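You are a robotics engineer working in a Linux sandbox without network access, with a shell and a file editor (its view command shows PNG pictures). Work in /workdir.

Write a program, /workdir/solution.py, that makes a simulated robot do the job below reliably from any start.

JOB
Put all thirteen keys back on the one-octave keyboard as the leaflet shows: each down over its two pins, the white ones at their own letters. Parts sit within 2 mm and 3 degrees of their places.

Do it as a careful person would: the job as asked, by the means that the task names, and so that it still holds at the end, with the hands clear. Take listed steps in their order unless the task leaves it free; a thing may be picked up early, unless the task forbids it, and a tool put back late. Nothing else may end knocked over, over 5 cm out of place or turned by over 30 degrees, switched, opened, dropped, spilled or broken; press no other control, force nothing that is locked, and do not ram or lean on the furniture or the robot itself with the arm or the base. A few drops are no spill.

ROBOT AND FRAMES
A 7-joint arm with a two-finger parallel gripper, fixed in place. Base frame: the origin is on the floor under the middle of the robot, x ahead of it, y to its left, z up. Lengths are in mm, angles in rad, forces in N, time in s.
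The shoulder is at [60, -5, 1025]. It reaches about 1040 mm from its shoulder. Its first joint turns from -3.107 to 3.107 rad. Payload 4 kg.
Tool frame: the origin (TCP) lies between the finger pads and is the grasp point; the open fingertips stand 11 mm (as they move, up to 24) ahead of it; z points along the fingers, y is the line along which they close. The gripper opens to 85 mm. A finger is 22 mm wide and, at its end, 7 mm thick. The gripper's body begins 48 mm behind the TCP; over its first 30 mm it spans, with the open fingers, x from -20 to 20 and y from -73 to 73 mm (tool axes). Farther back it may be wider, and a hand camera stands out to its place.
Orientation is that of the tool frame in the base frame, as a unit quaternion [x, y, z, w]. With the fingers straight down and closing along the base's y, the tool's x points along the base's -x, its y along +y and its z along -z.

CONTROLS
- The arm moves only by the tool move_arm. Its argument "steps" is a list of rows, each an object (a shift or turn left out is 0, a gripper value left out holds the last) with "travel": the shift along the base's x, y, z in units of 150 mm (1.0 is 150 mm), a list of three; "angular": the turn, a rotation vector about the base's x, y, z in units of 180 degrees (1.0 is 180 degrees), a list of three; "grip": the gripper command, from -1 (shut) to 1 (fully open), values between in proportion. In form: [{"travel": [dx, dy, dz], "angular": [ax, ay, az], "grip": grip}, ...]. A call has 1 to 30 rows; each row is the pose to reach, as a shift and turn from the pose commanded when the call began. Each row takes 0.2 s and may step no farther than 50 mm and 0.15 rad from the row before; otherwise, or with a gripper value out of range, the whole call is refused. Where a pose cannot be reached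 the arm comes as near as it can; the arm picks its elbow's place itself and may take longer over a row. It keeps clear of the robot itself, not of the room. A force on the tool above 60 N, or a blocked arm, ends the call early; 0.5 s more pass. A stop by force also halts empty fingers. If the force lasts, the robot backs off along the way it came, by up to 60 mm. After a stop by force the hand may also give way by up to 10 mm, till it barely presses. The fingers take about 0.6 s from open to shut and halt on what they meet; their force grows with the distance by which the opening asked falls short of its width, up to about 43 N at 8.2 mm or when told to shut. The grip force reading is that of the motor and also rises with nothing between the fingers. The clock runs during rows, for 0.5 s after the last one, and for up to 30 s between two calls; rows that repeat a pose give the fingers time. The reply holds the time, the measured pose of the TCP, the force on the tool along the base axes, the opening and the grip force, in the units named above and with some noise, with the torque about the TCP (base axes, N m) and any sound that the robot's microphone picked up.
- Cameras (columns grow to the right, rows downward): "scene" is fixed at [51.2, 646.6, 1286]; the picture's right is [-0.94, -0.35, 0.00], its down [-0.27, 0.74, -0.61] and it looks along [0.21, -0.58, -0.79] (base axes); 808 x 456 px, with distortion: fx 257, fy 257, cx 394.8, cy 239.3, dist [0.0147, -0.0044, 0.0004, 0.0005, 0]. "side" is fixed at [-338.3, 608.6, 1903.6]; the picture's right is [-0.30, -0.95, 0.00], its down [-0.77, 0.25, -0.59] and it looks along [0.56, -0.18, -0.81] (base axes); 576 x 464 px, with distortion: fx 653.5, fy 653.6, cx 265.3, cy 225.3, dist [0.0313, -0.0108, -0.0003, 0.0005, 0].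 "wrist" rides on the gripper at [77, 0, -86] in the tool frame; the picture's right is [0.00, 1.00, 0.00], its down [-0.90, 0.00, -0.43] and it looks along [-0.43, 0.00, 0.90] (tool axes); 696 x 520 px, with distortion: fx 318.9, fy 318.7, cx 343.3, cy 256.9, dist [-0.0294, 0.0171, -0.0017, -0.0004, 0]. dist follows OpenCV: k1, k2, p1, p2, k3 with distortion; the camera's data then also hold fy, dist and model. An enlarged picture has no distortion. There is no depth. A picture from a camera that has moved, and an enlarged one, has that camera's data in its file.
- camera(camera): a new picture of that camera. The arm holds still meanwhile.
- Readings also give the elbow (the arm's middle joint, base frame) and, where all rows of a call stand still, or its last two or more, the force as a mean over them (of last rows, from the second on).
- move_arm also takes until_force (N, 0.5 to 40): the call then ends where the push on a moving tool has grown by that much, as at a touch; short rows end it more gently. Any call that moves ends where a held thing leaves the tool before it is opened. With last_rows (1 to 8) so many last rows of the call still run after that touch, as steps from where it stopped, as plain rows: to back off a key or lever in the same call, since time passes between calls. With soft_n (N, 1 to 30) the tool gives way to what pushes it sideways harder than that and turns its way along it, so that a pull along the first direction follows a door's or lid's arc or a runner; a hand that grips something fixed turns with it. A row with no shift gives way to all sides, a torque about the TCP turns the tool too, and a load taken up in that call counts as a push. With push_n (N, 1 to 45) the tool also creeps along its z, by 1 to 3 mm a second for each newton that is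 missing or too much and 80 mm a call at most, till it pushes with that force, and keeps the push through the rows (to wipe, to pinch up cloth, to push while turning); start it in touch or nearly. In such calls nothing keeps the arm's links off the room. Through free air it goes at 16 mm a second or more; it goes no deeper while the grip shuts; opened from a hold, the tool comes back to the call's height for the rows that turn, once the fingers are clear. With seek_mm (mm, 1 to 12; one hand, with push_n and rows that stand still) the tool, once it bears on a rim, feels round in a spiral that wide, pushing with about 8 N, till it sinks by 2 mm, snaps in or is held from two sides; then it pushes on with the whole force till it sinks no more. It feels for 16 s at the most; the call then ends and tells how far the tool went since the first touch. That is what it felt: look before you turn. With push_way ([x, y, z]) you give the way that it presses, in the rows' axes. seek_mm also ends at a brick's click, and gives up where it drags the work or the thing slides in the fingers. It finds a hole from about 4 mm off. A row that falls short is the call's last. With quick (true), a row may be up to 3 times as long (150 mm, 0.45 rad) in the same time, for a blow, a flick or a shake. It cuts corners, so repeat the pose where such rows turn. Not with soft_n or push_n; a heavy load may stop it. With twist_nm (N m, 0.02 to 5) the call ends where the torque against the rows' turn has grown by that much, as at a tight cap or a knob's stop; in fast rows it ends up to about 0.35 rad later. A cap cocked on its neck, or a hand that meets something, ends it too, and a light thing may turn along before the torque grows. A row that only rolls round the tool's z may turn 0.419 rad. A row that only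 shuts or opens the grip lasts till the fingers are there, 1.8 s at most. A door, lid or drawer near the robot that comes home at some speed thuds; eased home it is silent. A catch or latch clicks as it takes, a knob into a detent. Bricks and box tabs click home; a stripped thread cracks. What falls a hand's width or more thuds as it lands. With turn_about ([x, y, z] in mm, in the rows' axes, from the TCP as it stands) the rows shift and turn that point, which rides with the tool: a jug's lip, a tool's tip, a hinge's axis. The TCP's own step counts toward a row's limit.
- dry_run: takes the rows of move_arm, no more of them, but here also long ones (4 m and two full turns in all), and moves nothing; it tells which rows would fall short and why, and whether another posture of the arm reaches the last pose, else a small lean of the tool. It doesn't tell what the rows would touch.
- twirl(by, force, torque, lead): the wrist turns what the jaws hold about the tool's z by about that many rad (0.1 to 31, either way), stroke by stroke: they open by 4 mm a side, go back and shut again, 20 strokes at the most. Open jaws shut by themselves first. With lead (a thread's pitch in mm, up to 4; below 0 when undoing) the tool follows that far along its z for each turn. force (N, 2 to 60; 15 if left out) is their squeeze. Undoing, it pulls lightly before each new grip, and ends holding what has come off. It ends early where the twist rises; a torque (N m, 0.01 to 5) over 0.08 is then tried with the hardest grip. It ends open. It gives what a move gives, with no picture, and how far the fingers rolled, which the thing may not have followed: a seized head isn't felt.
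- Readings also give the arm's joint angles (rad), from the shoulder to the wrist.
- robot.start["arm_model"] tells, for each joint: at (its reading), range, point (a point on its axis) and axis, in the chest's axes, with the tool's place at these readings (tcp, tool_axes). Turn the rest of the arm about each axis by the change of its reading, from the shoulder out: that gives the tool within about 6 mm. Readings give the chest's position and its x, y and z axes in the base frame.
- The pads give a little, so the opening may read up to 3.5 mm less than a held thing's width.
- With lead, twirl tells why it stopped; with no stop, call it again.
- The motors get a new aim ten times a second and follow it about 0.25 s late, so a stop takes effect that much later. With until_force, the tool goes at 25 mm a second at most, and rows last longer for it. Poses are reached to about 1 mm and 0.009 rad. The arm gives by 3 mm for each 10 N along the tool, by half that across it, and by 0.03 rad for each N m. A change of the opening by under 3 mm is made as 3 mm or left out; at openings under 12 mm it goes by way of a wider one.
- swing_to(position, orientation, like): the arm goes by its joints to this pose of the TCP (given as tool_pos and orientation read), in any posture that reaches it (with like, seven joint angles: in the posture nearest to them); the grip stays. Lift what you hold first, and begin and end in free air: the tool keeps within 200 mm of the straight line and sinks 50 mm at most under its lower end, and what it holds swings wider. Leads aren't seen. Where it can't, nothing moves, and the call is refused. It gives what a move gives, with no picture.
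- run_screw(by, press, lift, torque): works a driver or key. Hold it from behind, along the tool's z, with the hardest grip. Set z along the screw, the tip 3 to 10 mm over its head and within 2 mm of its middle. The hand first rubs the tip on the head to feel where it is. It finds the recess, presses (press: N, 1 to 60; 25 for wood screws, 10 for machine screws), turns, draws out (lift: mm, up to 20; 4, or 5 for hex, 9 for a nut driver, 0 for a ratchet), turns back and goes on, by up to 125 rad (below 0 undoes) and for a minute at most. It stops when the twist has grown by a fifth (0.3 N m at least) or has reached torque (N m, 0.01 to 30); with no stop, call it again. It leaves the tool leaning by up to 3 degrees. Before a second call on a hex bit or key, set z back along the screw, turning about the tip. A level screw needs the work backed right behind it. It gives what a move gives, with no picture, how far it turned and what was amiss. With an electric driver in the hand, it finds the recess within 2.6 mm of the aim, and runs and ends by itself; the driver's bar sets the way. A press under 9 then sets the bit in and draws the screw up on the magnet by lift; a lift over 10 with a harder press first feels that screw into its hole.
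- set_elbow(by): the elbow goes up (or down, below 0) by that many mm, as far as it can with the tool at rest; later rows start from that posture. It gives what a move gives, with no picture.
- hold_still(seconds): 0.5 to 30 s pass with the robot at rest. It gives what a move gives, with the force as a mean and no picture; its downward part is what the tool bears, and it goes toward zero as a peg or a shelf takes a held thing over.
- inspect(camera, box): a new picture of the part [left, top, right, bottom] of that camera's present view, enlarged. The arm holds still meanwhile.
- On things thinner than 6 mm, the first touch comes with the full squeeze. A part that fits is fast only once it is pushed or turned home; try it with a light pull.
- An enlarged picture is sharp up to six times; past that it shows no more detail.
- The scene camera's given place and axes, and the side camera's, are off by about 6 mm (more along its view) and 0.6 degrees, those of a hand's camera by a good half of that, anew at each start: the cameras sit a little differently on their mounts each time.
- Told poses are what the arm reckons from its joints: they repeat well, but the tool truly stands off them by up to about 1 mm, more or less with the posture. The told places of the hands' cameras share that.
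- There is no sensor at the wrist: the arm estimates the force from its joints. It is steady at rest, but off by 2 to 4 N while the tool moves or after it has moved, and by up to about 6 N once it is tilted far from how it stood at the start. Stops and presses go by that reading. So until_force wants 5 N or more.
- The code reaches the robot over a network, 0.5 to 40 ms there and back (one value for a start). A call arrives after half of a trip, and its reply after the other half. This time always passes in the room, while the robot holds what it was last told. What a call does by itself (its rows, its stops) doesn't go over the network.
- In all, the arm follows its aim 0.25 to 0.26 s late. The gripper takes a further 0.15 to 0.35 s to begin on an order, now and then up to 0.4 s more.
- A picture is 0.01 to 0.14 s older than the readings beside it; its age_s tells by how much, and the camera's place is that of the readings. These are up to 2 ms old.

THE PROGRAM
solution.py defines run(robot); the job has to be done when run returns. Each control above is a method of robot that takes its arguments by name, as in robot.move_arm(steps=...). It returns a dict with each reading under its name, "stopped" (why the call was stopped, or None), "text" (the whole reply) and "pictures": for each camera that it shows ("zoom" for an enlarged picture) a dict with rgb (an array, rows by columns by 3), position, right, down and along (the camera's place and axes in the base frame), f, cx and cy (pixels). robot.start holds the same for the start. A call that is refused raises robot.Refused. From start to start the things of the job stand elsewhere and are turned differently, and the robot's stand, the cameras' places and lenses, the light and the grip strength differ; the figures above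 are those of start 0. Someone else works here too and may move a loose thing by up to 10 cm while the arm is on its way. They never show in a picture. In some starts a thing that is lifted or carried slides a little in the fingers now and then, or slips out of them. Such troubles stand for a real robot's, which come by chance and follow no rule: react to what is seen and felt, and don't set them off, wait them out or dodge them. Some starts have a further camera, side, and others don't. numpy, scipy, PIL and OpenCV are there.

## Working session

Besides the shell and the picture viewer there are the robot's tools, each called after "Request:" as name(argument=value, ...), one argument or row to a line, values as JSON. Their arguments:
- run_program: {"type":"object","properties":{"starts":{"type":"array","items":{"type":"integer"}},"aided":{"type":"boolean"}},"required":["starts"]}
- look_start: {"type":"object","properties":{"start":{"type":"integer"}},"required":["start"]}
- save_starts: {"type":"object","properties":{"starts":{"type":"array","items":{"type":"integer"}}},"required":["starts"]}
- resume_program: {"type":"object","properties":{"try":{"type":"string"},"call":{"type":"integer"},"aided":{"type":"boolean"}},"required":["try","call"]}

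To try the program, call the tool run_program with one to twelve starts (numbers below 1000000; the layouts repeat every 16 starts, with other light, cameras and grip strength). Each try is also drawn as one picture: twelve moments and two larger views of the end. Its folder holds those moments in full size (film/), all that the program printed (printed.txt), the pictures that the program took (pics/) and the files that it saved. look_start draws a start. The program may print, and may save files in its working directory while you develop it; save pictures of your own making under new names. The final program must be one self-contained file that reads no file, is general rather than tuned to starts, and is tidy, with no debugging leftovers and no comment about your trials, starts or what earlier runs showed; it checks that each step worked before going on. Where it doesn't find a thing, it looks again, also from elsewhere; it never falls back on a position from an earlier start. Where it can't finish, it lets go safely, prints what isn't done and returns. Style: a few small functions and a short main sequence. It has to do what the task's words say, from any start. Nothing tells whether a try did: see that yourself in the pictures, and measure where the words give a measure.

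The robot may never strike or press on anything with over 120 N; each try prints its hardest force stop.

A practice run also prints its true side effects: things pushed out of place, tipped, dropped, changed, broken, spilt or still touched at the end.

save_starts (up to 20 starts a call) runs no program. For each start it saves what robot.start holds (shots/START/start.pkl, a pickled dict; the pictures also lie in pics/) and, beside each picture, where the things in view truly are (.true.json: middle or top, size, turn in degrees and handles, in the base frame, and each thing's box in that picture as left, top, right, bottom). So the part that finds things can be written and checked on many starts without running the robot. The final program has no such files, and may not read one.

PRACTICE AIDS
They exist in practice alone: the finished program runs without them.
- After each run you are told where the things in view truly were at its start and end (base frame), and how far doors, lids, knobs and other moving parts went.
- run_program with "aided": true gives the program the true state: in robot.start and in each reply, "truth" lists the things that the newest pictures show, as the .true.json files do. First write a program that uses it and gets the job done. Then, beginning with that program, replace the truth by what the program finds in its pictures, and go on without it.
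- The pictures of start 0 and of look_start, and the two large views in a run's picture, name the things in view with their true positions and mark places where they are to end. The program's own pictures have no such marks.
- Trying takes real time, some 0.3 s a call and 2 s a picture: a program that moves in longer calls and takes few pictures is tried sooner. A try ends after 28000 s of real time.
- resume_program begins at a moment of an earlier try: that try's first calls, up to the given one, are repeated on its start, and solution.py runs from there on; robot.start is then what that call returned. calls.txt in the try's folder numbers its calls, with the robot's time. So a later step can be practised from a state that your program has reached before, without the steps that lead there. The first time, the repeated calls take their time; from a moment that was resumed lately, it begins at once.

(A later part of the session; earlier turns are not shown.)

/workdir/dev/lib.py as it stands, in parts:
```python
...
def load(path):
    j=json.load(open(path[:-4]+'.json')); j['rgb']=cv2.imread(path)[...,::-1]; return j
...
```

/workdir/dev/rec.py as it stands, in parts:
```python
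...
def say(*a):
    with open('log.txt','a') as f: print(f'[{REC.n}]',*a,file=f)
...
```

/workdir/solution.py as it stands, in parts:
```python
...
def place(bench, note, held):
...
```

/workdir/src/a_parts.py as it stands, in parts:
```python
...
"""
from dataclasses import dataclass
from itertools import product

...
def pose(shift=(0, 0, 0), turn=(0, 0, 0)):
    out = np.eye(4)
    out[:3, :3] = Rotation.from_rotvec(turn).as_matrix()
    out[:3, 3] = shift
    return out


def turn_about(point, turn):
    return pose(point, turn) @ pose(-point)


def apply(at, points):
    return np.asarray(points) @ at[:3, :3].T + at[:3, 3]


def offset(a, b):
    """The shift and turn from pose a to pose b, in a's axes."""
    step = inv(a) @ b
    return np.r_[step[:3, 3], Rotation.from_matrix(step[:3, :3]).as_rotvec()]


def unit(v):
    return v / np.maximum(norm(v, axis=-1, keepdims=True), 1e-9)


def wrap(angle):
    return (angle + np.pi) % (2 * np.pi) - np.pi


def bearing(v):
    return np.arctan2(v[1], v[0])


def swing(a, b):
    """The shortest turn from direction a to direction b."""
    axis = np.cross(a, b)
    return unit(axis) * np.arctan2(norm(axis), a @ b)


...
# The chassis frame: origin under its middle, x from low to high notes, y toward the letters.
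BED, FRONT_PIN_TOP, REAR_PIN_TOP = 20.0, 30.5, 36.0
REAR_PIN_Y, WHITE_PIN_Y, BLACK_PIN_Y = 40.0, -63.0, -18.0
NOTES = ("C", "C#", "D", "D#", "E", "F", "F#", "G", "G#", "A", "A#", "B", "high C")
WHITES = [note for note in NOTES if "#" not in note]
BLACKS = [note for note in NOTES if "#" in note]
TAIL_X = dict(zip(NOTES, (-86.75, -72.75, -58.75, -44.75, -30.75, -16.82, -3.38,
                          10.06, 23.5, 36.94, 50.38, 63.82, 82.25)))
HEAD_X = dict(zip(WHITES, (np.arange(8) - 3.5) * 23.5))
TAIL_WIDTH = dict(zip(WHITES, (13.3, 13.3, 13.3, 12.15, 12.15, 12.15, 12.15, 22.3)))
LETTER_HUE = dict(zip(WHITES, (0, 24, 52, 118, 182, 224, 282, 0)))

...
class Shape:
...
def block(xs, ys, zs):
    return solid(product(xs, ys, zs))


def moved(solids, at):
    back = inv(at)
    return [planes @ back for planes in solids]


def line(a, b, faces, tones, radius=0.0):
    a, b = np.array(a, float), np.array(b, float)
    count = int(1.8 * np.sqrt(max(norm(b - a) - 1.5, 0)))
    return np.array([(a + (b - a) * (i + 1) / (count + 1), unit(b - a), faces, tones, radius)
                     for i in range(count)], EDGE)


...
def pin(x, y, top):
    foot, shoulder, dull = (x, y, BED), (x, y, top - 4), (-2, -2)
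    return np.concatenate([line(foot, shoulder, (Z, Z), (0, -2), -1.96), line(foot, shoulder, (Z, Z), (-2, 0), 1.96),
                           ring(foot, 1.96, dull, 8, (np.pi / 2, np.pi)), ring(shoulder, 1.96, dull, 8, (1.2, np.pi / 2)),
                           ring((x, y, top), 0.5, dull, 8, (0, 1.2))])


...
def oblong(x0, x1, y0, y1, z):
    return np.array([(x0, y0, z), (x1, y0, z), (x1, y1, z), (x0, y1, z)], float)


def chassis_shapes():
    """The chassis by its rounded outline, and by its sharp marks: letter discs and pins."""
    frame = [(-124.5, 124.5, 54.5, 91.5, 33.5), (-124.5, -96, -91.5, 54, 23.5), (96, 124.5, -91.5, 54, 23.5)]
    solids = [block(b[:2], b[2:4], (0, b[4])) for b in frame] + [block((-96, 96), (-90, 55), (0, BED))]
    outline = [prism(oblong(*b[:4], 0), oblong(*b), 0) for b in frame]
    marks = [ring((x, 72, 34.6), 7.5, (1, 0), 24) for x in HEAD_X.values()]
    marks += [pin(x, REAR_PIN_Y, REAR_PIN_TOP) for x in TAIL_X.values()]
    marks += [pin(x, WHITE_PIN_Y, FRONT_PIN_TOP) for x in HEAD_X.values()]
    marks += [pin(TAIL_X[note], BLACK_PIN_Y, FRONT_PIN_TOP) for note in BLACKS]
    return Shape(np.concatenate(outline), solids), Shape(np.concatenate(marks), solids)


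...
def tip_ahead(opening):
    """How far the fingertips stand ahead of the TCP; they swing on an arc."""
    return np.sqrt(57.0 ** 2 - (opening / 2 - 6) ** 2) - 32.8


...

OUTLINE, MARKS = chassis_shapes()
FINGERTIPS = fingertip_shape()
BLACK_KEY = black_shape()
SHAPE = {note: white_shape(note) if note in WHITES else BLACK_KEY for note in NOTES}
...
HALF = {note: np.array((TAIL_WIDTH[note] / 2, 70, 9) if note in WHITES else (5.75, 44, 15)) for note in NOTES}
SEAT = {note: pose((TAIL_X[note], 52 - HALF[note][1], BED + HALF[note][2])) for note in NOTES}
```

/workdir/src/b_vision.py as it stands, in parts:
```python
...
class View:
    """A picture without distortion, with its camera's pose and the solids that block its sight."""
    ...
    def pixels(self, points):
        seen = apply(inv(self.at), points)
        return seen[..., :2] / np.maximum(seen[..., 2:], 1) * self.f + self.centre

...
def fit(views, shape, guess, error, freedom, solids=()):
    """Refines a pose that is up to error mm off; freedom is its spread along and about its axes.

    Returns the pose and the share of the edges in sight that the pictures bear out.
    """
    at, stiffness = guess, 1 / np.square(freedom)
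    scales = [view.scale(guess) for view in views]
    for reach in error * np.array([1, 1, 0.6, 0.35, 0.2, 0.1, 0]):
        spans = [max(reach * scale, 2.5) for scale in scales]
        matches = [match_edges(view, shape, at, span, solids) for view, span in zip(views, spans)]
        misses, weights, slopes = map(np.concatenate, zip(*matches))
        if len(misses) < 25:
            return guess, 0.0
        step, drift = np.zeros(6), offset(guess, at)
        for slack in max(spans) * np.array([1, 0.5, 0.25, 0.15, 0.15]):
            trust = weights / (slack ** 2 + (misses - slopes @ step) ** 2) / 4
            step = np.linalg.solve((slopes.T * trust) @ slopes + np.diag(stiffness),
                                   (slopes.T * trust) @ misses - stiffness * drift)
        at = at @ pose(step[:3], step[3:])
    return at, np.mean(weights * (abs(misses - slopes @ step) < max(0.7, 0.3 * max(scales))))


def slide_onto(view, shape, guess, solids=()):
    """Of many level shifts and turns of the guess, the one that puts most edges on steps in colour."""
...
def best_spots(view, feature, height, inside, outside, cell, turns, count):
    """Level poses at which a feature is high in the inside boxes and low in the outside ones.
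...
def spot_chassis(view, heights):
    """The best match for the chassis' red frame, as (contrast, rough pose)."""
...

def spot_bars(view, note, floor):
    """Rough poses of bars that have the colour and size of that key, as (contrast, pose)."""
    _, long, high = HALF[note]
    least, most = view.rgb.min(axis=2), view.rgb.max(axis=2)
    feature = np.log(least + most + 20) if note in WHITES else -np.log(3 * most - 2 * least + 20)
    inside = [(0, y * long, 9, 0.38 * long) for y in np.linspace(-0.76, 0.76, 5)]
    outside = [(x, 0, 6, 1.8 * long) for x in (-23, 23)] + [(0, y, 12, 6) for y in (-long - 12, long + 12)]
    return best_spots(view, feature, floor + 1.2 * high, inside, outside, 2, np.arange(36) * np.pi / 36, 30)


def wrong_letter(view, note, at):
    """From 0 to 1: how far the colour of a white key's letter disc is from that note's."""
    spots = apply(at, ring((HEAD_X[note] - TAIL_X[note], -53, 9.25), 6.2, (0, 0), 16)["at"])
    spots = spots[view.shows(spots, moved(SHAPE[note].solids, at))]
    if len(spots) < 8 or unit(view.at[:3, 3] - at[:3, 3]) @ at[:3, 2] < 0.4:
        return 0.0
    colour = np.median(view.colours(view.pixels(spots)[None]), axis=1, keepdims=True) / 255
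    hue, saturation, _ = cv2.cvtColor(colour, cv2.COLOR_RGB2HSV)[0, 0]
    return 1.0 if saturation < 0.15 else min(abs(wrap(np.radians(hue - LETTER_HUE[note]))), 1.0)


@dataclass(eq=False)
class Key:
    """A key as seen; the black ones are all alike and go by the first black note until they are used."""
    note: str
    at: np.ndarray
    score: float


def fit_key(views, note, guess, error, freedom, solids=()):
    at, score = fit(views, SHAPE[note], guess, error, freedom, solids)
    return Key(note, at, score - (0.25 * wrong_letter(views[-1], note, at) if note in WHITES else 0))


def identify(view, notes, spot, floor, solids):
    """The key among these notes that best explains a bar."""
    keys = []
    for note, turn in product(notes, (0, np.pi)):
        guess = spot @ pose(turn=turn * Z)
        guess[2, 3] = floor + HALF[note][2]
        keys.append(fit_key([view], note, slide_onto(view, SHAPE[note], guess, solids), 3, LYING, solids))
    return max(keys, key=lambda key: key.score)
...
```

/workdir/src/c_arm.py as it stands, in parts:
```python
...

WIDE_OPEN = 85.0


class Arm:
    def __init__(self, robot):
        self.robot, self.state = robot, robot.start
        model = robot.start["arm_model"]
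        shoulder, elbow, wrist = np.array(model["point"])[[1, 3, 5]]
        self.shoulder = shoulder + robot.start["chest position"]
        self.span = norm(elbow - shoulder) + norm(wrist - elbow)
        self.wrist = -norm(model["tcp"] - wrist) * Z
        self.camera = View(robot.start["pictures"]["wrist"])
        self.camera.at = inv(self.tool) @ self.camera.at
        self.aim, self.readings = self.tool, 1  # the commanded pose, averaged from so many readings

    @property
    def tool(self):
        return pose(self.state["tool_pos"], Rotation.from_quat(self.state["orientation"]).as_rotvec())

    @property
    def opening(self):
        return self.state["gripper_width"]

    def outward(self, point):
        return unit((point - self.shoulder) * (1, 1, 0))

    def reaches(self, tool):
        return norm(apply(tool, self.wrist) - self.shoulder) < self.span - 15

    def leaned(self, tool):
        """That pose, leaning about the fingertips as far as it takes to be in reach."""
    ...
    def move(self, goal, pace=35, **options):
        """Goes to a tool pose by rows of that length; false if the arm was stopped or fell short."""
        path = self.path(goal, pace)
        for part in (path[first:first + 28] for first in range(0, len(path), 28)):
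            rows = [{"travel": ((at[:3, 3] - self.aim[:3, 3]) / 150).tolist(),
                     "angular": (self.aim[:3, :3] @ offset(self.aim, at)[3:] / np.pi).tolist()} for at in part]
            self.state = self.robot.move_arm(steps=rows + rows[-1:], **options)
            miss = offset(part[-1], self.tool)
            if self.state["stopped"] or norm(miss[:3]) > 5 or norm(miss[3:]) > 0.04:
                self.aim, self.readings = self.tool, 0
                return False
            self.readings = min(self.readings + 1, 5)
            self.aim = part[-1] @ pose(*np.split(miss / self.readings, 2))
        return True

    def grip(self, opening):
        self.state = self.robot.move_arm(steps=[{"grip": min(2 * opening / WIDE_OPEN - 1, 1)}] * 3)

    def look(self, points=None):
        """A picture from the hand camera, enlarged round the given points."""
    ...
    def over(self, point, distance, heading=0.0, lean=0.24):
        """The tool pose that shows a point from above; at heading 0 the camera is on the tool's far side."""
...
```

View /workdir/pics/s.png

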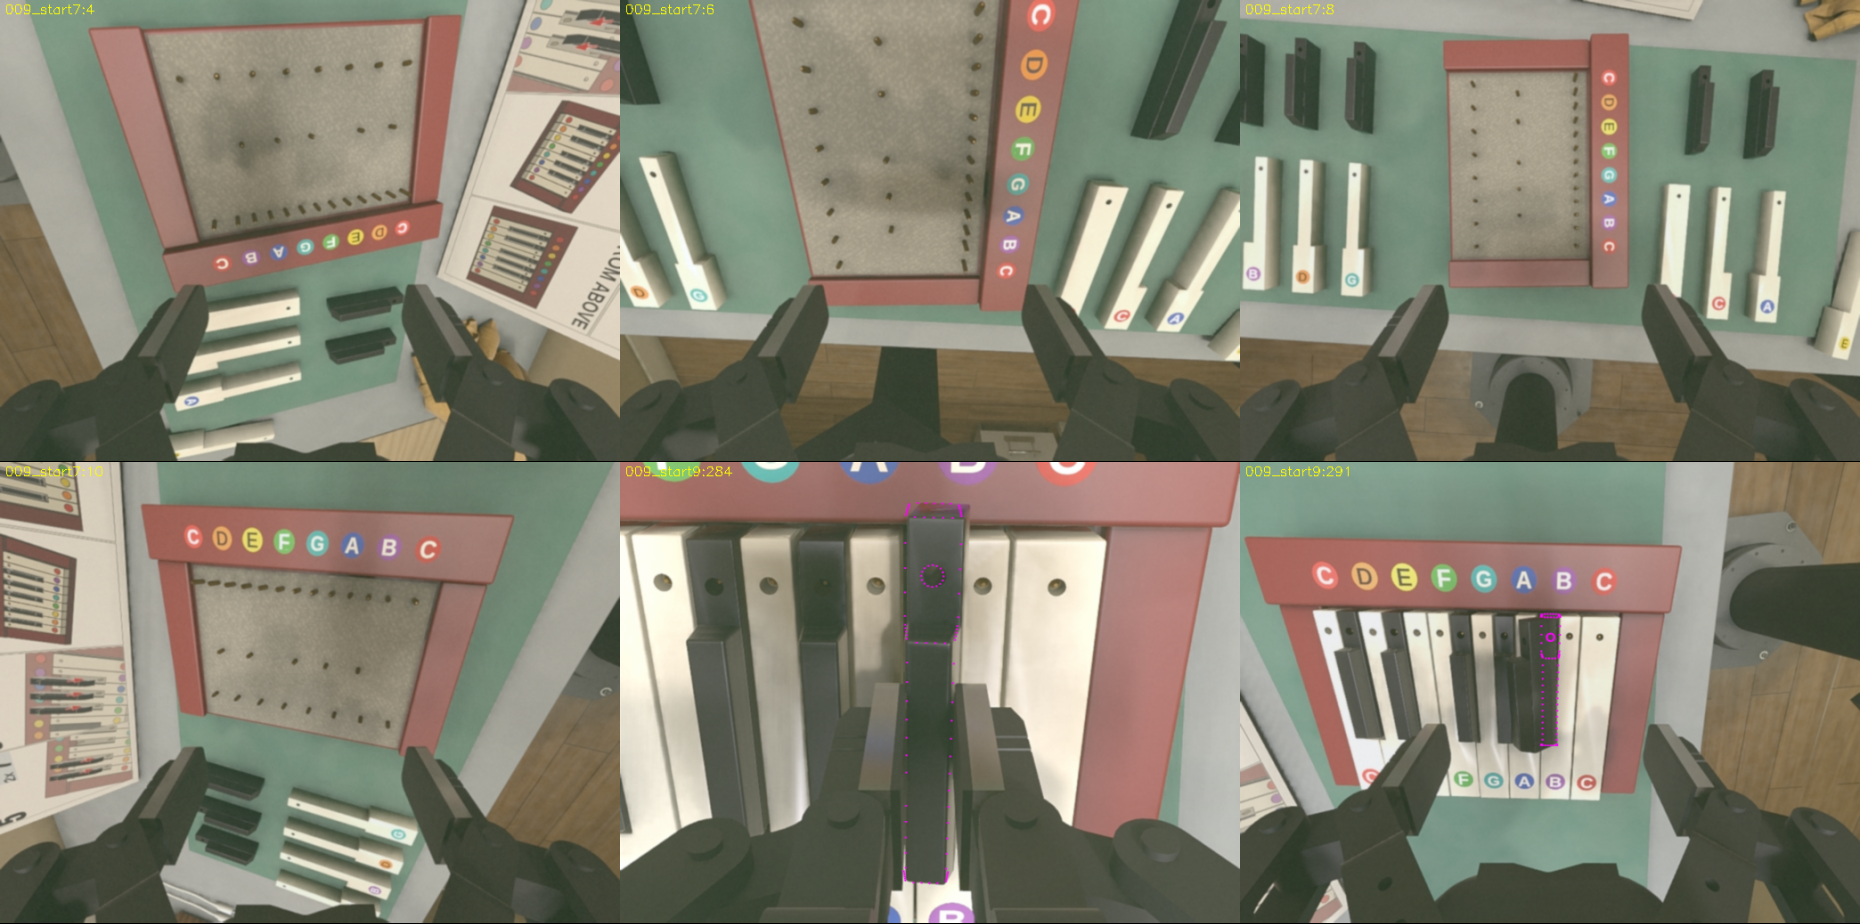

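```bash
cd /workdir && cp -r src old/src2 && python3 - <<'E'
p='src/a_parts.py'; s=open(p).read()
s=s.replace("from itertools import product","from itertools import cycle, islice, product")
s=s.replace('''def swing(a, b):''','''def levelled(at, height):
    return pose((*at[:2, 3], height), (bearing(at[:3, 1]) - np.pi / 2) * Z)


def swing(a, b):''')
s=s.replace('''def line(a, b, faces''','''def distances(points, solids):
    """For each point, a lower bound on its distance from the nearest solid; below 0 inside one."""
    return np.min([(points @ planes[:, :3].T + planes[:, 3]).max(axis=-1) for planes in solids], axis=0)


def line(a, b, faces''')
s=s.replace('''    marks += [pin(x, REAR_PIN_Y, REAR_PIN_TOP) for x in TAIL_X.values()]
    marks += [pin(x, WHITE_PIN_Y, FRONT_PIN_TOP) for x in HEAD_X.values()]
    marks += [pin(TAIL_X[note], BLACK_PIN_Y, FRONT_PIN_TOP) for note in BLACKS]
''','''    marks += [pin(*tip) for tip in PIN_TIPS]
''')
s=s.replace('''BED, FRONT_PIN_TOP, REAR_PIN_TOP = 20.0, 30.5, 36.0
REAR_PIN_Y, WHITE_PIN_Y, BLACK_PIN_Y = 40.0, -63.0, -18.0
''','''BED = 20.0
''')
s=s.replace('''LETTER_HUE =''','''PIN_TIPS = [*((x, 40, 36) for x in TAIL_X.values()), *((x, -63, 30.5) for x in HEAD_X.values()),
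            *((TAIL_X[note], -18, 30.5) for note in BLACKS)]
LETTER_HUE =''')
s=s.replace('''OUTLINE, MARKS = chassis_shapes()
''','''def hand_points(opening):
    """Points on the fingers, the gripper's body and the camera, in the tool frame."""
    fingers = [(x, side * (opening / 2 + out * (7 + 0.2 * back)), tip_ahead(opening) - back) for x, side, out, back
               in product(np.linspace(-11, 11, 7), (1, -1), (0, 0.5, 1), (0, 5, 10, 20, 30, 40))]
    return np.array([*fingers, *product((-20, 20), np.linspace(-73, 73, 9), [-48]),
                     *product((-40, 60, 100), np.linspace(-45, 45, 5), [-78])])


OUTLINE, MARKS = chassis_shapes()
PINS = [block((x - 2, x + 2), (y - 2, y + 2), (BED, top)) for x, y, top in PIN_TIPS]
''')
s+='''

@dataclass(eq=False)
class Key:
    """A key, and how well pictures bear its pose out. The black ones are alike: any does for any black note."""
    note: str
    at: np.ndarray
    score: float = 0.0

    @property
    def points(self):
        return apply(self.at, SHAPE[self.note].edges["at"])

    @property
    def solids(self):
        return moved(SHAPE[self.note].solids, self.at)

    def seen_from(self, frame):
        return Key(self.note, inv(frame) @ self.at, self.score)
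'''
open(p,'w').write(s)

p='src/b_vision.py'; s=open(p).read()
s=s[:s.index('def spot_bars')]+'''def key_colour(view, note):
    """High where a picture is light, for a white key, or dark and without colour, for a black one."""
    least, most = view.rgb.min(axis=2), view.rgb.max(axis=2)
    return np.log(least + most + 20) if note in WHITES else -np.log(3 * most - 2 * least + 20)


def changes(view, earlier, plane):
    """High where a picture differs from an earlier one that was taken from about the same place."""
    corners = apply(plane, oblong(-100, 100, -100, 100, 0))
    warp = cv2.getPerspectiveTransform(*(one.pixels(corners).astype(np.float32) for one in (earlier, view)))
    before = cv2.warpPerspective(earlier.rgb, warp, view.size.tolist(), borderMode=cv2.BORDER_REPLICATE)
    ratio = np.log((view.rgb + 20) / (before + 20))
    changed = (8 * abs(ratio - np.median(ratio, axis=(0, 1))).max(axis=2) - 0.5).clip(0, 1)
    return cv2.morphologyEx(cv2.medianBlur(changed, 3), cv2.MORPH_CLOSE, np.ones((15, 15)))


def spot_bars(view, feature, note, height, count):
    """Rough poses of bars of that key's size in which a feature is high."""
    long = HALF[note][1]
    inside = [(0, y * long, 9, 0.38 * long) for y in np.linspace(-0.76, 0.76, 5)]
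    outside = [(x, 0, 6, 1.8 * long) for x in (-24, 24)] + [(0, y, 12, 6) for y in (-long - 12, long + 12)]
    return [at for _, at in best_spots(view, feature, height, inside, outside, 2, np.arange(36) * np.pi / 36, count)]


'''+s[s.index('def wrong_letter'):s.index('@dataclass(eq=False)')]+'''def fit_key(views, guess, error, freedom, solids=()):
    at, score = fit(views, SHAPE[guess.note], guess.at, error, freedom, solids)
    return Key(guess.note, at, score - (0.25 * wrong_letter(views[-1], guess.note, at) if guess.note in WHITES else 0))


def best(keys):
    return max(keys, key=lambda key: key.score)
'''
open(p,'w').write(s)

p='src/c_arm.py'; s=open(p).read()
s=s.replace('''WIDE_OPEN = 85.0
''','''WIDE_OPEN = 85.0
FROM_ABOVE = pose(turn=np.pi * unit(X + Y))  # the tool over a key: closing across it, the camera over its tail


class Trouble(Exception):
    """A step did not work."""
''')
s=s.replace('''averaged from so many readings
''','''averaged from so many readings
        self.load = None  # the key in the fingers, in the tool frame
''')
s=s.replace('''    def outward(self''','''    def holding_at(self, at):
        """The tool pose that brings the held key to that pose."""
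        return at @ inv(self.load.at)

    def outward(self''')
s=s.replace('''                self.aim, self.readings = self.tool, 0
                return False
''','''                self.aim, self.readings = self.tool, 0
                break
''')
s=s.replace('''self.readings, 2))
        return True
''','''self.readings, 2))
        if self.load and self.opening < 6:
            raise Trouble("it slipped out of the fingers")
        return self.readings > 0
''')
open(p,'w').write(s)
E
cat > src/d_bench.py <<'E'


# ---------------------------------------------------------------- knowing where things are

LEVEL = (20, 20, 20, 0.003, 0.003, 0.1)
TUMBLED = (8, 8, 8, 0.15, 0.25, 0.2)
# Where to look for keys: aside of and beyond the chassis, as seen from the robot, and the camera's heading.
STATIONS = ((-270, -60, 0), (-270, 90, 0), (270, -60, 0), (270, 90, 0), (420, -90, 0.7), (170, 0, -1.2),
            (0, -80, 0), (0, 60, 0), (-170, 0, 1.2), (-420, -90, -0.7))


class Bench:
    """The chassis, the notes seated in it and the loose keys, as last seen."""

    def __init__(self, arm):
        self.arm, self.chassis = arm, None
        self.seated, self.loose = [], []
        self.places = []  # level places on the mat, where keys have lain
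        self.lost = None  # where a key was last known that is there no more
        self.earlier = None  # the last picture of the keyboard in good order
        self.tour = cycle(STATIONS)

    @property
    def mat(self):
        return self.chassis[2, 3]

    @property
    def keyboard(self):
        return Shape(MARKS.edges, MARKS.solids + [s for note in self.seated for s in Key(note, SEAT[note]).solids])

    def seat(self, note):
        return Key(note, self.chassis @ SEAT[note])

    def solids(self, near, pins=False):
        solids = moved(self.keyboard.solids + PINS * pins, self.chassis) + [s for key in self.loose for s in key.solids]
        table = np.array([[0, 0, 1, 8 - self.mat]])
        return [table] + [planes for planes in solids if distances(near[:3, 3], [planes]) < (180 if pins else 100)]

    def room(self, tool, opening):
        """How far the hand would be from the nearest thing."""
        return distances(apply(tool, hand_points(opening)), self.solids(tool, pins=True)).min()

    def lacking(self, notes):
        """Those of the notes for which no key is seated or known."""
        spare, lacking = [SHAPE[key.note] for key in self.loose], []
        for note in notes:
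            if note not in self.seated:
                spare.remove(SHAPE[note]) if SHAPE[note] in spare else lacking.append(note)
        return lacking

    def travel(self, goal):
        """Goes up, across and down, so that the hand and its load pass over everything."""
        arm = self.arm
        points = np.r_[hand_points(20), arm.load.points] if arm.load else hand_points(20)
        top = max([self.mat + 42] + [key.points[:, 2].max() for key in [*self.loose, *map(self.seat, self.seated)]])
        cruise = top + 15 - min((points @ at[2, :3]).min() for at in (arm.aim, goal))
        way = [pose((cruise - at[2, 3]) * Z) @ at for at in (arm.aim, goal) if at[2, 3] < cruise - 4]
        if not all(arm.move(arm.leaned(at)) for at in [*way, goal]):
            raise Trouble("the arm was held up on its way")

    def sight_chassis(self, view, guess, tilt=0.003):
        rough, _ = fit([view], OUTLINE, slide_onto(view, OUTLINE, guess), 8, LEVEL)
        keyboard, hidden = self.keyboard, self.arm.load_solids
        return fit([view], keyboard, slide_onto(view, keyboard, rough, hidden), 3, (20, 20, 20, tilt, tilt, 0.1), hidden)

    def find_chassis(self, pictures):
        """Looks closely wherever the pictures suggest the chassis, and then all round the robot."""
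        arm, known = self.arm, self.chassis is not None
        heights = [self.mat] if known else np.arange(600, 951, 30)
        spots = sorted((spot_chassis(View(picture), heights) for picture in pictures), key=lambda spot: -spot[0])
        leads = [self.chassis[:3, 3]] if known else []
        leads += [at[:3, 3] for contrast, at in spots if contrast > 0.38]
        leads += [apply(pose((*arm.shoulder[:2], 800), turn * Z), 520 * X) for turn in (0, 0.6, 1.2, 0.3, -0.6, -1.2)]
        for lead in leads:
            (self.travel if known else arm.move)(arm.over(lead, 380))
            view = arm.look()
            _, guess = spot_chassis(view, heights)
            if not known:
                _, guess = spot_chassis(view, guess[2, 3] + np.arange(-20, 21, 10))
            at, score = self.sight_chassis(view, guess)
            if score > 0.6:
                self.chassis = levelled(at, self.mat if known else at[2, 3])
                return
        raise Trouble("the chassis is not to be seen")

    def chassis_in_place(self, view):
        """Checks the chassis in a close picture; if it has been moved, finds it again."""
        at, score = fit([view], self.keyboard, self.chassis, 3, (3, 3, 1, 0.003, 0.003, 0.02), self.arm.load_solids)
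        if score > 0.6:
            self.chassis = levelled(at, self.mat)
        else:
            self.find_chassis(self.arm.robot.camera(camera="scene")["pictures"].values())
        return score > 0.6

    def calibrate(self):
        """Finds how the hand camera truly sits, from its own fingertips and the chassis seen from several sides."""
        arm, sightings, own_views = self.arm, [], []
        for distance, heading, lean in ((235, 1.5, 0.25), (250, 0, 0), (290, 0, 0.4), (250, -0.7, 0.1), (235, -1.5, 0.25)):
            self.travel(arm.over(apply(self.chassis, 25 * Z), distance, heading, lean))
            view = arm.look()
            at, score = self.sight_chassis(view, self.chassis, tilt=0.1)
            if score > 0.65:
                sightings.append((arm.tool, inv(view.at) @ at))
            view.at, view.blinds = arm.camera.at, []
            own_views.append(view)
        tips, score = fit(own_views, FINGERTIPS, np.eye(4), 8, (8, 8, 8, 1e-4, 1e-4, 1e-4))
        corners, between_tips = oblong(-90, 90, -60, 70, 30), (8, 0, 6)

        def poses(x):
            return arm.camera.at @ pose(x[:3], x[3:6]), self.chassis @ pose(x[6:9], x[9] * Z)

        def misfit(x):
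            mount, chassis = poses(x)
            gaps = [apply(tool @ mount @ seen, corners) - apply(chassis, corners) for tool, seen in sightings]
            tip_gap = apply(mount @ inv(arm.camera.at) @ tips, between_tips) - between_tips
            return np.r_[np.ravel(gaps), 3 * (score > 0.6) * tip_gap]

        result = least_squares(misfit, np.zeros(10))
        good = len(sightings) >= 4 and result.fun.std() < 1
        if good:
            arm.camera.at, self.chassis = poses(result.x)
        return good

    def resting(self, spot, note):
        """The pose of the underside of a key-long bar that has come to rest at that spot."""
        along, heights = np.linspace(-1, 1, 36) * HALF[note][1], np.arange(0, 60, 2)
        lattice = np.array(list(product((-4, 0, 4), along, heights))).reshape(3, len(along), -1, 3)
        base = levelled(spot, self.mat)
        ground = (heights * (distances(apply(base, lattice), self.solids(base, pins=True)) < 0.5)).max(axis=(0, 2))
        height, pitch = min(((ground - along * np.tan(pitch)).max(), pitch) for pitch in np.linspace(-0.5, 0.5, 21))
        return base @ pose(height * Z, pitch * X)

    def guesses(self, spot, notes, rolls):
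        """The ways in which keys for these notes might lie at a spot."""
        rest = self.resting(spot, notes[0])
        turns = [pose(turn=turn * Z) @ pose(turn=roll * Y) for turn, roll in product((0, np.pi), rolls)]
        return [Key(note, rest @ pose(abs(turn[2, :3]) @ HALF[note] * Z) @ turn) for note, turn in product(notes, turns)]

    def recognise(self, view, guesses):
        """The best fit to the picture from these guesses that is not inside another thing."""
        solids = self.solids(guesses[0].at)
        slid = [Key(guess.note, slide_onto(view, SHAPE[guess.note], guess.at, solids)) for guess in guesses]
        keys = [fit_key([view], guess, 4, TUMBLED, solids) for guess in slid]
        return best([key for key in keys if distances(key.points, solids).min() > -4] or guesses)

    def scan(self, view, spots, colour, rolls):
        """Adds the lacking keys of one colour that lie at those spots."""
        arm, doubtful = self.arm, []

        def kinds():
            return self.lacking(colour)[:None if colour is WHITES else 1]

        def wanted(at):
            return kinds() and all(distances(at[:3, 3], key.solids) > 4 for key in self.loose)

        rough = [(self.recognise(view, self.guesses(spot, kinds()[:1] + kinds()[1:][-1:], rolls)), spot)
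                 for spot in spots if wanted(spot) and unit(view.at[:3, 3] - spot[:3, 3])[2] > 0.7]
        for key, spot in sorted(rough, key=lambda pair: -pair[0].score)[:6]:
            if key.score > 0.35 and wanted(key.at):
                zoom = arm.look(key.points)
                key = self.recognise(zoom, self.guesses(key.at, kinds(), rolls))
                if key.score > 0.8:
                    self.add(key)
                elif key.score > 0.45:
                    doubtful.append((key, zoom))
        return doubtful

    def second_look(self, key, zoom):
        """Adds a doubtful key if a picture from elsewhere bears it out."""
        arm, centre = self.arm, key.at[:3, 3]
        if SHAPE[key.note] in map(SHAPE.get, self.lacking(NOTES)) and distances(centre, self.solids(key.at)) > 2:
            aside = 110 * np.cross(Z, arm.outward(centre))
            self.travel(arm.over(centre + aside * np.sign(aside @ (centre - zoom.at[:3, 3])), 380))
            key = fit_key([zoom, arm.look(key.points)], key, 5, TUMBLED, self.solids(key.at))
            if key.score > 0.5 and distances(key.points, self.solids(key.at)).min() > -4:
                self.add(key)

    def add(self, key):
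        self.loose.append(key)
        if key.note in WHITES and key.at[2, 2] > 0.995 and abs(key.points[:, 2].min() - self.mat) < 2.5:
            outward = key.at[:3, 1] @ self.arm.outward(key.at[:3, 3]) > 0
            self.places.append(levelled(key.at, self.mat) @ pose(turn=(0 if outward else np.pi) * Z))

    def look_for(self, colours, fallen, changed=False):
        """Looks for keys from where the hand is; fallen ones may lie any way up, also on the keyboard."""
        view, doubtful = self.arm.look(), []
        for colour in colours:
            feature = changes(view, self.earlier, pose(35 * Z) @ self.chassis) if changed else key_colour(view, colour[0])
            spots = []
            for height, on_keyboard in ((14, False), (40, True))[:1 + fallen]:
                bars = spot_bars(view, feature, colour[0], self.mat + height, 4 if changed else 25)
                spots += [at for at in bars if (abs(offset(self.chassis, at)[:2]) < (125, 92)).all() == on_keyboard]
            doubtful += self.scan(view, spots, colour, np.arange(8 if changed else 4 if fallen else 1) * np.pi / (4 if changed else 2))
        for key, zoom in sorted(doubtful, key=lambda pair: -pair[0].score):
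            self.second_look(key, zoom)

    def go_to_station(self):
        aside, beyond, heading = next(self.tour)
        out = self.arm.outward(self.chassis[:3, 3])
        self.travel(self.arm.over(self.chassis[:3, 3] + aside * np.cross(Z, out) + beyond * out, 360, heading))

    def survey(self):
        for _ in range(4):
            self.go_to_station()
            self.look_for((WHITES, BLACKS), fallen=False)

    def find(self, note):
        """A loose key for that note, the nearest to the keyboard; searches while one of its kind is lacking."""
        colour, kind = (WHITES, [note]) if note in WHITES else (BLACKS, BLACKS)
        lost, self.lost = self.lost, None
        if lost is not None and self.earlier and self.lacking(kind) and norm(offset(self.chassis, lost)[:2]) < 190:
            self.travel(self.earlier.at @ inv(self.arm.camera.at))
            self.look_for([colour], fallen=True, changed=True)
        if lost is not None and self.lacking(kind):
            self.travel(self.arm.over(levelled(lost, self.mat)[:3, 3], 340))
            self.look_for([colour], fallen=True)
        for _ in STATIONS:
            if self.lacking(kind):
                self.go_to_station()
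                self.look_for([colour], fallen=True)
        keys = [key for key in self.loose if SHAPE[key.note] is SHAPE[note]]
        return min(keys, key=lambda key: norm(offset(self.chassis, key.at)[:2]) + 500 * key.at[2, 2], default=None)
E
cat > src/e_job.py <<'E'


# ---------------------------------------------------------------- handling a key

RELEASE = 7.0  # how much the fingers open to let go
ON_PINS = 9.0  # at this height over its seat a key has both pins in its holes


def quarter_turn(up):
    """The roll about a key's length that brings its top round to the face nearest that direction."""
    return np.pi / 2 * np.round(np.arctan2(up[0], up[2]) / (np.pi / 2))


def grasp(key, roll, along, depth, slanted=False):
    """The tool pose that holds a key from the face at that roll, and the key's width there."""
    face = pose(turn=roll * Y)
    width, _, height = 2 * HALF[key.note] @ abs(face[:3, :3])
    tips = pose((0, along, height / 2 - min(depth, height - 2.5)))
    if slanted:
        tips = tips @ pose(7.8 * Z, -np.pi / 4 * X) @ pose(turn=np.pi * Z)
    return key.at @ face @ tips @ pose(tip_ahead(width) * Z) @ FROM_ABOVE, width


def plan_grasp(bench, key):
    """The tool pose, the key's width and the opening for the best grasp that there is room for.

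    A key that is not upright is taken at a slant, so that it can be stood on its end and then taken from its top.
    """
    arm, standing = bench.arm, key.at[2, 1] > 0.9
    roll = 0 if standing else quarter_turn(key.at[2, :3])
    # F and high C have a neighbour right beside them, which leaves no room for a deep grip.
    middle, depth = (0, 15) if key.note in BLACKS else (16, 6.5 if key.note in ("F", "high C") else 11)
    grasps = [grasp(key, roll, middle + along, deep) for deep, along
              in product((depth, min(depth, 8), 5), (0, 8, -8, 16, -20, 0.5 * HALF[key.note][1] + 6)) if not standing]
    slanted = grasp(key, roll, middle, 20, slanted=True)
    at_hand = slanted[0][:3, 2] @ arm.outward(key.at[:3, 3]) > 0 and abs(slanted[0][2, 1]) < 0.15
    if standing or roll and at_hand and key.at[2, 3] < bench.mat + 18:
        grasps.insert(0, slanted)
    plans = [(arm.leaned(tool), width, width + gap) for (tool, width), gap in product(grasps, (14, 6))]
    return max(plans, key=lambda plan: min(bench.room(plan[0], plan[2]), 1))


def approach(bench, key):
    """Hovers over a key until a close picture confirms what it is and how it lies."""
    arm = bench.arm
    for _ in range(3):
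        bench.travel(plan_grasp(bench, key)[0] @ pose(-50 * Z))
        notes = WHITES if key.note in WHITES and key.at[2, 2] > 0.8 else [key.note]
        seen = bench.recognise(arm.look(key.points), [Key(note, key.at) for note in notes])
        if seen.score < 0.45:
            raise Trouble("it is no longer where it was seen")
        if seen.note != key.note:
            bench.loose = [other for other in bench.loose if other.note != seen.note] + [seen]
            raise Trouble(f"the key taken for it is the {seen.note}")
        key, change = seen, abs(seen.points - key.points).max()
        if change < 5:
            break
    return key


def pick_up(bench, key):
    arm = bench.arm
    bench.loose.remove(key)
    bench.lost = key.at
    key = approach(bench, key)
    tool, width, opening = plan_grasp(bench, key)
    arm.grip(opening)
    if not (arm.move(tool @ pose(-28 * Z)) and arm.move(tool, 3, until_force=10)) and offset(tool, arm.tool)[2] < -3:
        raise Trouble("the fingers met something on the way down")
    arm.grip(0)
    # The pads centre the key and bring two of its faces in line with them.
    at = inv(arm.tool) @ key.at
    across = max((*at[:3, :3].T, *-at[:3, :3].T), key=lambda axis: axis[1])
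    at = turn_about(20 * Z, swing(across, Y)) @ at
    held = Key(key.note, arm.tool @ pose(-at[1, 3] * Y) @ at)
    if abs(arm.opening - width) > 3 or fit_key([arm.look(held.points)], held, 4, between_pads(at)).score < 0.35:
        raise Trouble("the fingers did not close on it as planned")
    arm.load = held.seen_from(arm.tool)


def between_pads(at):
    """The freedom of a key at that pose in the tool frame: it may slide on the pads and turn between them."""
    across = abs(at[1, :3]) > 0.7
    return np.r_[np.where(across, 0.4, 6), np.where(across, 0.1, 0.004)]


def check_load(arm):
    """Measures how the key sits in the fingers, where it may have slid."""
    note, tool, at = arm.load.note, arm.tool, arm.load.at
    view = arm.look(apply(tool, arm.load.points))
    slides = [pose((shift, 0, 0)) @ turn_about(20 * Z, turn * Y) for shift, turn in product((0, -12, 12), (0, -0.25, 0.25))]
    keys = [fit_key([view], Key(note, tool @ slide @ at), 6, between_pads(at)) for slide in slides]
    key = keys[0] if keys[0].score > best(keys).score - 0.08 else best(keys)
    if key.score > 0.35:
        arm.load = key.seen_from(tool)
    return key.score > 0.35


def let_go(arm):
    arm.load = None
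    arm.grip(arm.opening + RELEASE)
    arm.move(arm.leaned(arm.aim @ pose(-45 * Z)), 10)
    arm.grip(WIDE_OPEN)


def set_down(bench):
    """Puts the held key on a free place of the mat, a step nearer to lying upright."""
    arm, note = bench.arm, bench.arm.load.note
    roll, slanted = quarter_turn(-arm.load.at[2, :3]), arm.load.at[2, 1] < -0.55

    def target(place):
        if roll and slanted:
            facing = pose(place[:3, 3], (bearing(arm.outward(place[:3, 3])) - np.pi / 2) * Z)
            at = facing @ pose(turn=np.pi / 2 * X) @ pose(turn=-roll / 2 * Y)
        else:
            at = place @ pose(turn=(np.pi if roll or slanted else 0) * Z) @ pose(turn=-roll * Y)
        return Key(note, pose((bench.mat - Key(note, at).points[:, 2].min()) * Z) @ at)

    def merit(key):
        room = min(distances(key.points, bench.solids(key.at, pins=True)[1:]).min(), 30)
        return room + min(bench.room(arm.holding_at(key.at), 45), 8) - abs(norm(key.at[:3, 3] - arm.shoulder) - 640) / 20

    key = max(map(target, bench.places), key=merit)
    bench.travel(arm.holding_at(pose(35 * Z) @ key.at))
    check_load(arm)
    arm.move(arm.leaned(arm.holding_at(pose(-0.5 * Z) @ key.at)), 2.5, until_force=8)
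    bench.loose.append(Key(note, arm.tool @ arm.load.at))
    let_go(arm)


def lower_onto_pins(bench, note):
    arm = bench.arm
    clear_of_neighbour = 0.4 * X * (note in WHITES)
    for nudge in (0 * X, 0 * X, 0.8 * X, -0.8 * X, 1.2 * Y, -1.2 * Y):
        # Held here, both ends of the key stand out against the keyboard.
        bench.travel(arm.holding_at(bench.seat(note).at @ pose((0, 14, 42))))
        if not bench.chassis_in_place(arm.look()):
            continue
        if not check_load(arm):
            raise Trouble("it cannot be made out in the fingers")
        home = arm.holding_at(bench.seat(note).at @ pose(clear_of_neighbour + nudge))
        free = [h for h in np.arange(0.5, ON_PINS - 0.5, 0.5) if bench.room(pose(h * Z) @ home, arm.opening + RELEASE) > 0.3]
        if not free or not arm.reaches(home):
            raise Trouble("it has to be gripped anew")
        if arm.move(pose(22 * Z) @ home, 5, until_force=10):
            arm.move(pose(free[0] * Z) @ home, 2, until_force=10)
        if arm.tool[2, 3] - home[2, 3] < ON_PINS:
            bench.lost = bench.seat(note).at
            return let_go(arm)
    raise Trouble("it does not go onto its pins")


def press_home(bench, note):
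    """Presses a key down between its pins; true if its top is then felt at the right height."""
    arm = bench.arm
    tool, _ = grasp(bench.seat(note), 0, 5, 0)
    bench.travel(pose(25 * Z) @ tool)
    arm.grip(0)
    arm.move(arm.leaned(pose(-6 * Z) @ tool), 2, until_force=8)
    height = arm.tool[2, 3] - tool[2, 3]
    arm.move(arm.leaned(pose(35 * Z) @ tool))
    arm.grip(WIDE_OPEN)
    return abs(height) < 1.5


def look_at_seat(bench, note):
    """Whether a key is seen over its seat, and whether all the way down."""
    seat = bench.seat(note)
    others = moved(MARKS.solids, bench.chassis) + [s for one in bench.seated if one != note for s in bench.seat(one).solids]
    key = fit_key([bench.arm.look(seat.points)], seat, 2.5, (0.2, 0.2, 3, 0.03, 0.01, 0.005), others)
    there = key.score > 0.45
    return there, there and abs(key.points - seat.points).max() < 1.8


def view_keyboard(bench, note):
    """A picture of the whole keyboard that shows that note's key from aside."""
    for _ in range(3):
        bench.travel(bench.chassis @ pose((-65 * np.sign(TAIL_X[note]), -10, 140)) @ FROM_ABOVE)
        view = bench.arm.look()
        if bench.chassis_in_place(view):
            return view
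    raise Trouble("the keyboard cannot be made out")


def check_seated(bench, note):
    view = view_keyboard(bench, note)
    there, down = look_at_seat(bench, note)
    if not (down or there and press_home(bench, note)):
        raise Trouble("it did not come down in its seat")
    bench.seated.append(note)
    bench.earlier, bench.lost = view, None


def free_the_hand(bench):
    """Sets down what is held, or notes where it fell, and backs away with open fingers."""
    arm = bench.arm
    if arm.load and arm.opening > 6:
        with suppress(Trouble):
            return set_down(bench)
    if arm.load:
        bench.lost, arm.load = arm.tool, None
        if arm.opening > 6:
            arm.move(pose((bench.mat - arm.tool[2, 3]) * Z) @ arm.aim, 3, until_force=8)
    let_go(arm)


# ---------------------------------------------------------------- the job

def put_back(bench, note):
    """Works on one note until its key is seen in its seat."""
    for _ in range(14):
        try:
            key = bench.find(note)
            if key is None:
                print(f"{note}: no key for it is to be seen")
                return
            pick_up(bench, key)
            if bench.arm.load.at[2, 2] > -0.85:
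                set_down(bench)
                continue
            lower_onto_pins(bench, note)
            return check_seated(bench, note)
        except Trouble as trouble:
            print(f"{note}: {trouble}")
            free_the_hand(bench)


def get_bearings(bench):
    for _ in range(3):
        bench.find_chassis(bench.arm.robot.start["pictures"].values())
        if bench.calibrate():
            return bench.survey()
    raise Trouble("the pictures of the chassis do not agree")


def run(robot):
    bench = Bench(Arm(robot))
    try:
        get_bearings(bench)
        for note in WHITES + BLACKS:
            put_back(bench, note)
        bench.travel(bench.arm.over(bench.chassis[:3, 3], 300))
    except (Trouble, robot.Refused) as trouble:
        print(f"Stopped: {trouble}")
        free_the_hand(bench)
    left = [note for note in NOTES if note not in bench.seated]
    print(f"Not done: {', '.join(left)}" if left else "All thirteen keys are in their seats.")
E
python3 - <<'E'
p='/workdir/src/a_parts.py'; s=open(p).read()
s=s.replace("from dataclasses import","from contextlib import suppress\nfrom dataclasses import").replace("cycle, islice, product","cycle, product").replace("@dataclass\nclass Shape","@dataclass(eq=False)\nclass Shape")
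open(p,'w').write(s)
p='/workdir/src/c_arm.py'; s=open(p).read()
s=s.replace('''    def holding_at(''','''    @property
    def load_solids(self):
        return moved(self.load.solids, self.tool) if self.load else []

    def holding_at(''')
open(p,'w').write(s)
E
cat > dev/trace.py <<'E'

# ---- development tracing and injected drops
import time as _time, builtins as _b
DEG=np.array([1,1,1,57.3,57.3,57.3])
def brief(at): return f"{at[:3,3].round(1)} yaw {np.degrees(wrap(bearing(at[:3,1])-np.pi/2)):.1f} pitch {np.degrees(np.arcsin(np.clip(at[2,1],-1,1))):.1f} roll {np.degrees(np.arctan2(-at[2,0],at[2,2])):.1f}"
def kb(k): return 'None' if k is None else f'{k.note} {k.score:.2f} {brief(k.at)}'
def print(*a,**k):
    _b.print(*a,**k)
    if 'file' not in k: say('PRINT',*a)
def _wrap(owner,name,after=None,before=None):
    f=owner[name] if isinstance(owner,dict) else getattr(owner,name)
    def g(*a,**k):
        c=before(*a,**k) if before else None
        r=f(*a,**k)
        if after: after(r,c,*a,**k)
        return r
    owner.__setitem__(name,g) if isinstance(owner,dict) else setattr(owner,name,g)
G=globals()
def _state(b): return dict(chassis=b.chassis,seated=list(b.seated),loose=[(k.note,k.at) for k in b.loose])
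_wrap(Bench,'sight_chassis',lambda r,c,*a,**k: say('sight',round(r[1],2),brief(r[0])))
_wrap(Bench,'calibrate',lambda r,c,b: (say('mount',r,b.arm.camera.at[:3,3],brief(b.chassis)),REC.note(mount=b.arm.camera.at,chassis=b.chassis)))
_wrap(G,'least_squares',lambda r,c,*a,**k: say('rms',r.fun.std().round(2),r.fun[-3:]/3,r.x[3:6]*57.3))
def _rec(r,c,b,view,guesses):
    if view.f>340: say('  recognise',len(guesses),kb(r)); REC.note(note=r.note,seen=r.at,state=_state(b),guess=guesses[0].at)
_wrap(Bench,'recognise',_rec)
_wrap(Bench,'add',lambda r,c,b,k: say('add',kb(k)))
_wrap(Bench,'scan',lambda r,c,b,v,spots,*a: say(' scan',len(spots),a[0][0],len(a[1]),f'{_time.process_time()-c:.1f}s'),lambda b,*a: (REC.note(state=_state(b)),_time.process_time())[1])
_wrap(Bench,'chassis_in_place',lambda r,c,b,v: say(' chassis',r,round(LAST['fit'][1],2),offset(c,b.chassis)*DEG),lambda b,v: b.chassis)
LAST={}
_wrap(G,'fit',lambda r,c,*a,**k: LAST.update(fit=r))
def _fk(r,c,views,guess,*a,**k):
    LAST.update(key=r,guess=guess)
    if len(views)>1: say('  second',kb(r)); REC.note(note=r.note,seen=r.at)
_wrap(G,'fit_key',_fk)
_wrap(G,'approach',lambda r,c,b,k: say('hover',kb(r)))
_wrap(G,'pick_up',lambda r,c,b,k: (say('picked',b.arm.opening,b.arm.state['finger_force'],round(LAST['key'].score,2),offset(LAST['guess'].at,LAST['key'].at)*DEG),REC.note(note=k.note,seen=LAST['key'].at)))
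_wrap(G,'check_load',lambda r,c,arm: (say('held',arm.load.note,r,round(arm.load.score,2),offset(c,arm.load.at)*DEG),REC.note(note=arm.load.note,seen=arm.tool@arm.load.at,held=c)),lambda arm: arm.load.at)
_wrap(G,'look_at_seat',lambda r,c,b,n: (say('placed',n,*map(bool,r),round(LAST['key'].score,2),offset(LAST['guess'].at,LAST['key'].at)*DEG),REC.note(note=n,seen=LAST['key'].at,state=_state(b),seatcheck=1)))
_wrap(G,'press_home',lambda r,c,b,n: say('PRESS',n,r))
_wrap(G,'set_down',lambda r,c,b: say('SETDOWN',kb(b.loose[-1]),np.array(b.arm.state['joint angles'])))
_wrap(G,'let_go',None,lambda arm: arm.load and say(' let go',brief(arm.tool@arm.load.at)))
if DROPS:
    _lower=lower_onto_pins; _done=set()
    def lower_onto_pins(bench,note):
        arm=bench.arm; rng=np.random.default_rng(int(abs(arm.tool[:3,3].sum())*10))
        if note not in _done and rng.random()<DROPS:
            _done.add(note); t=min(rng.uniform(-.1,1.15),1); goal=arm.leaned(arm.holding_at(bench.seat(note).at@pose((0,14,42))))
            arm.move(arm.leaned(pose((goal[2,3]-arm.aim[2,3])*Z)@arm.aim))
            path=arm.path(goal,35)[:28]; k=max(int(t*len(path))-1,0)
            rows=[{"travel":((at[:3,3]-arm.aim[:3,3])/150).tolist(),"angular":(arm.aim[:3,:3]@offset(arm.aim,at)[3:]/np.pi).tolist()} for at in path[:k+3]]
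            rows[k]['grip']=-.2
            say('INJECT',note,round(t,2)); arm.state=arm.robot.move_arm(steps=rows+[dict(rows[-1],grip=-.2)]*2) if len(rows)<29 else arm.robot.move_arm(steps=rows)
            arm.aim,arm.readings=arm.tool,0; bench.lost,arm.load=arm.tool,None
            raise Trouble('injected drop')
        _done.add(note)
        return _lower(bench,note)
E
cat > build.sh <<'E'
#!/bin/bash
# build.sh final | build.sh DROPS
cd /workdir
if [ "$1" = final ]; then cat src/[a-e]_*.py > solution.py; else (cat src/[a-e]_*.py dev/rec.py; echo "DROPS=$1"; cat dev/trace.py $2) > solution.py; fi
python3 -B -c "import solution" && wc -l solution.py
E
chmod +x build.sh; ./build.sh 0.35
```

```text
1104 solution.py
```

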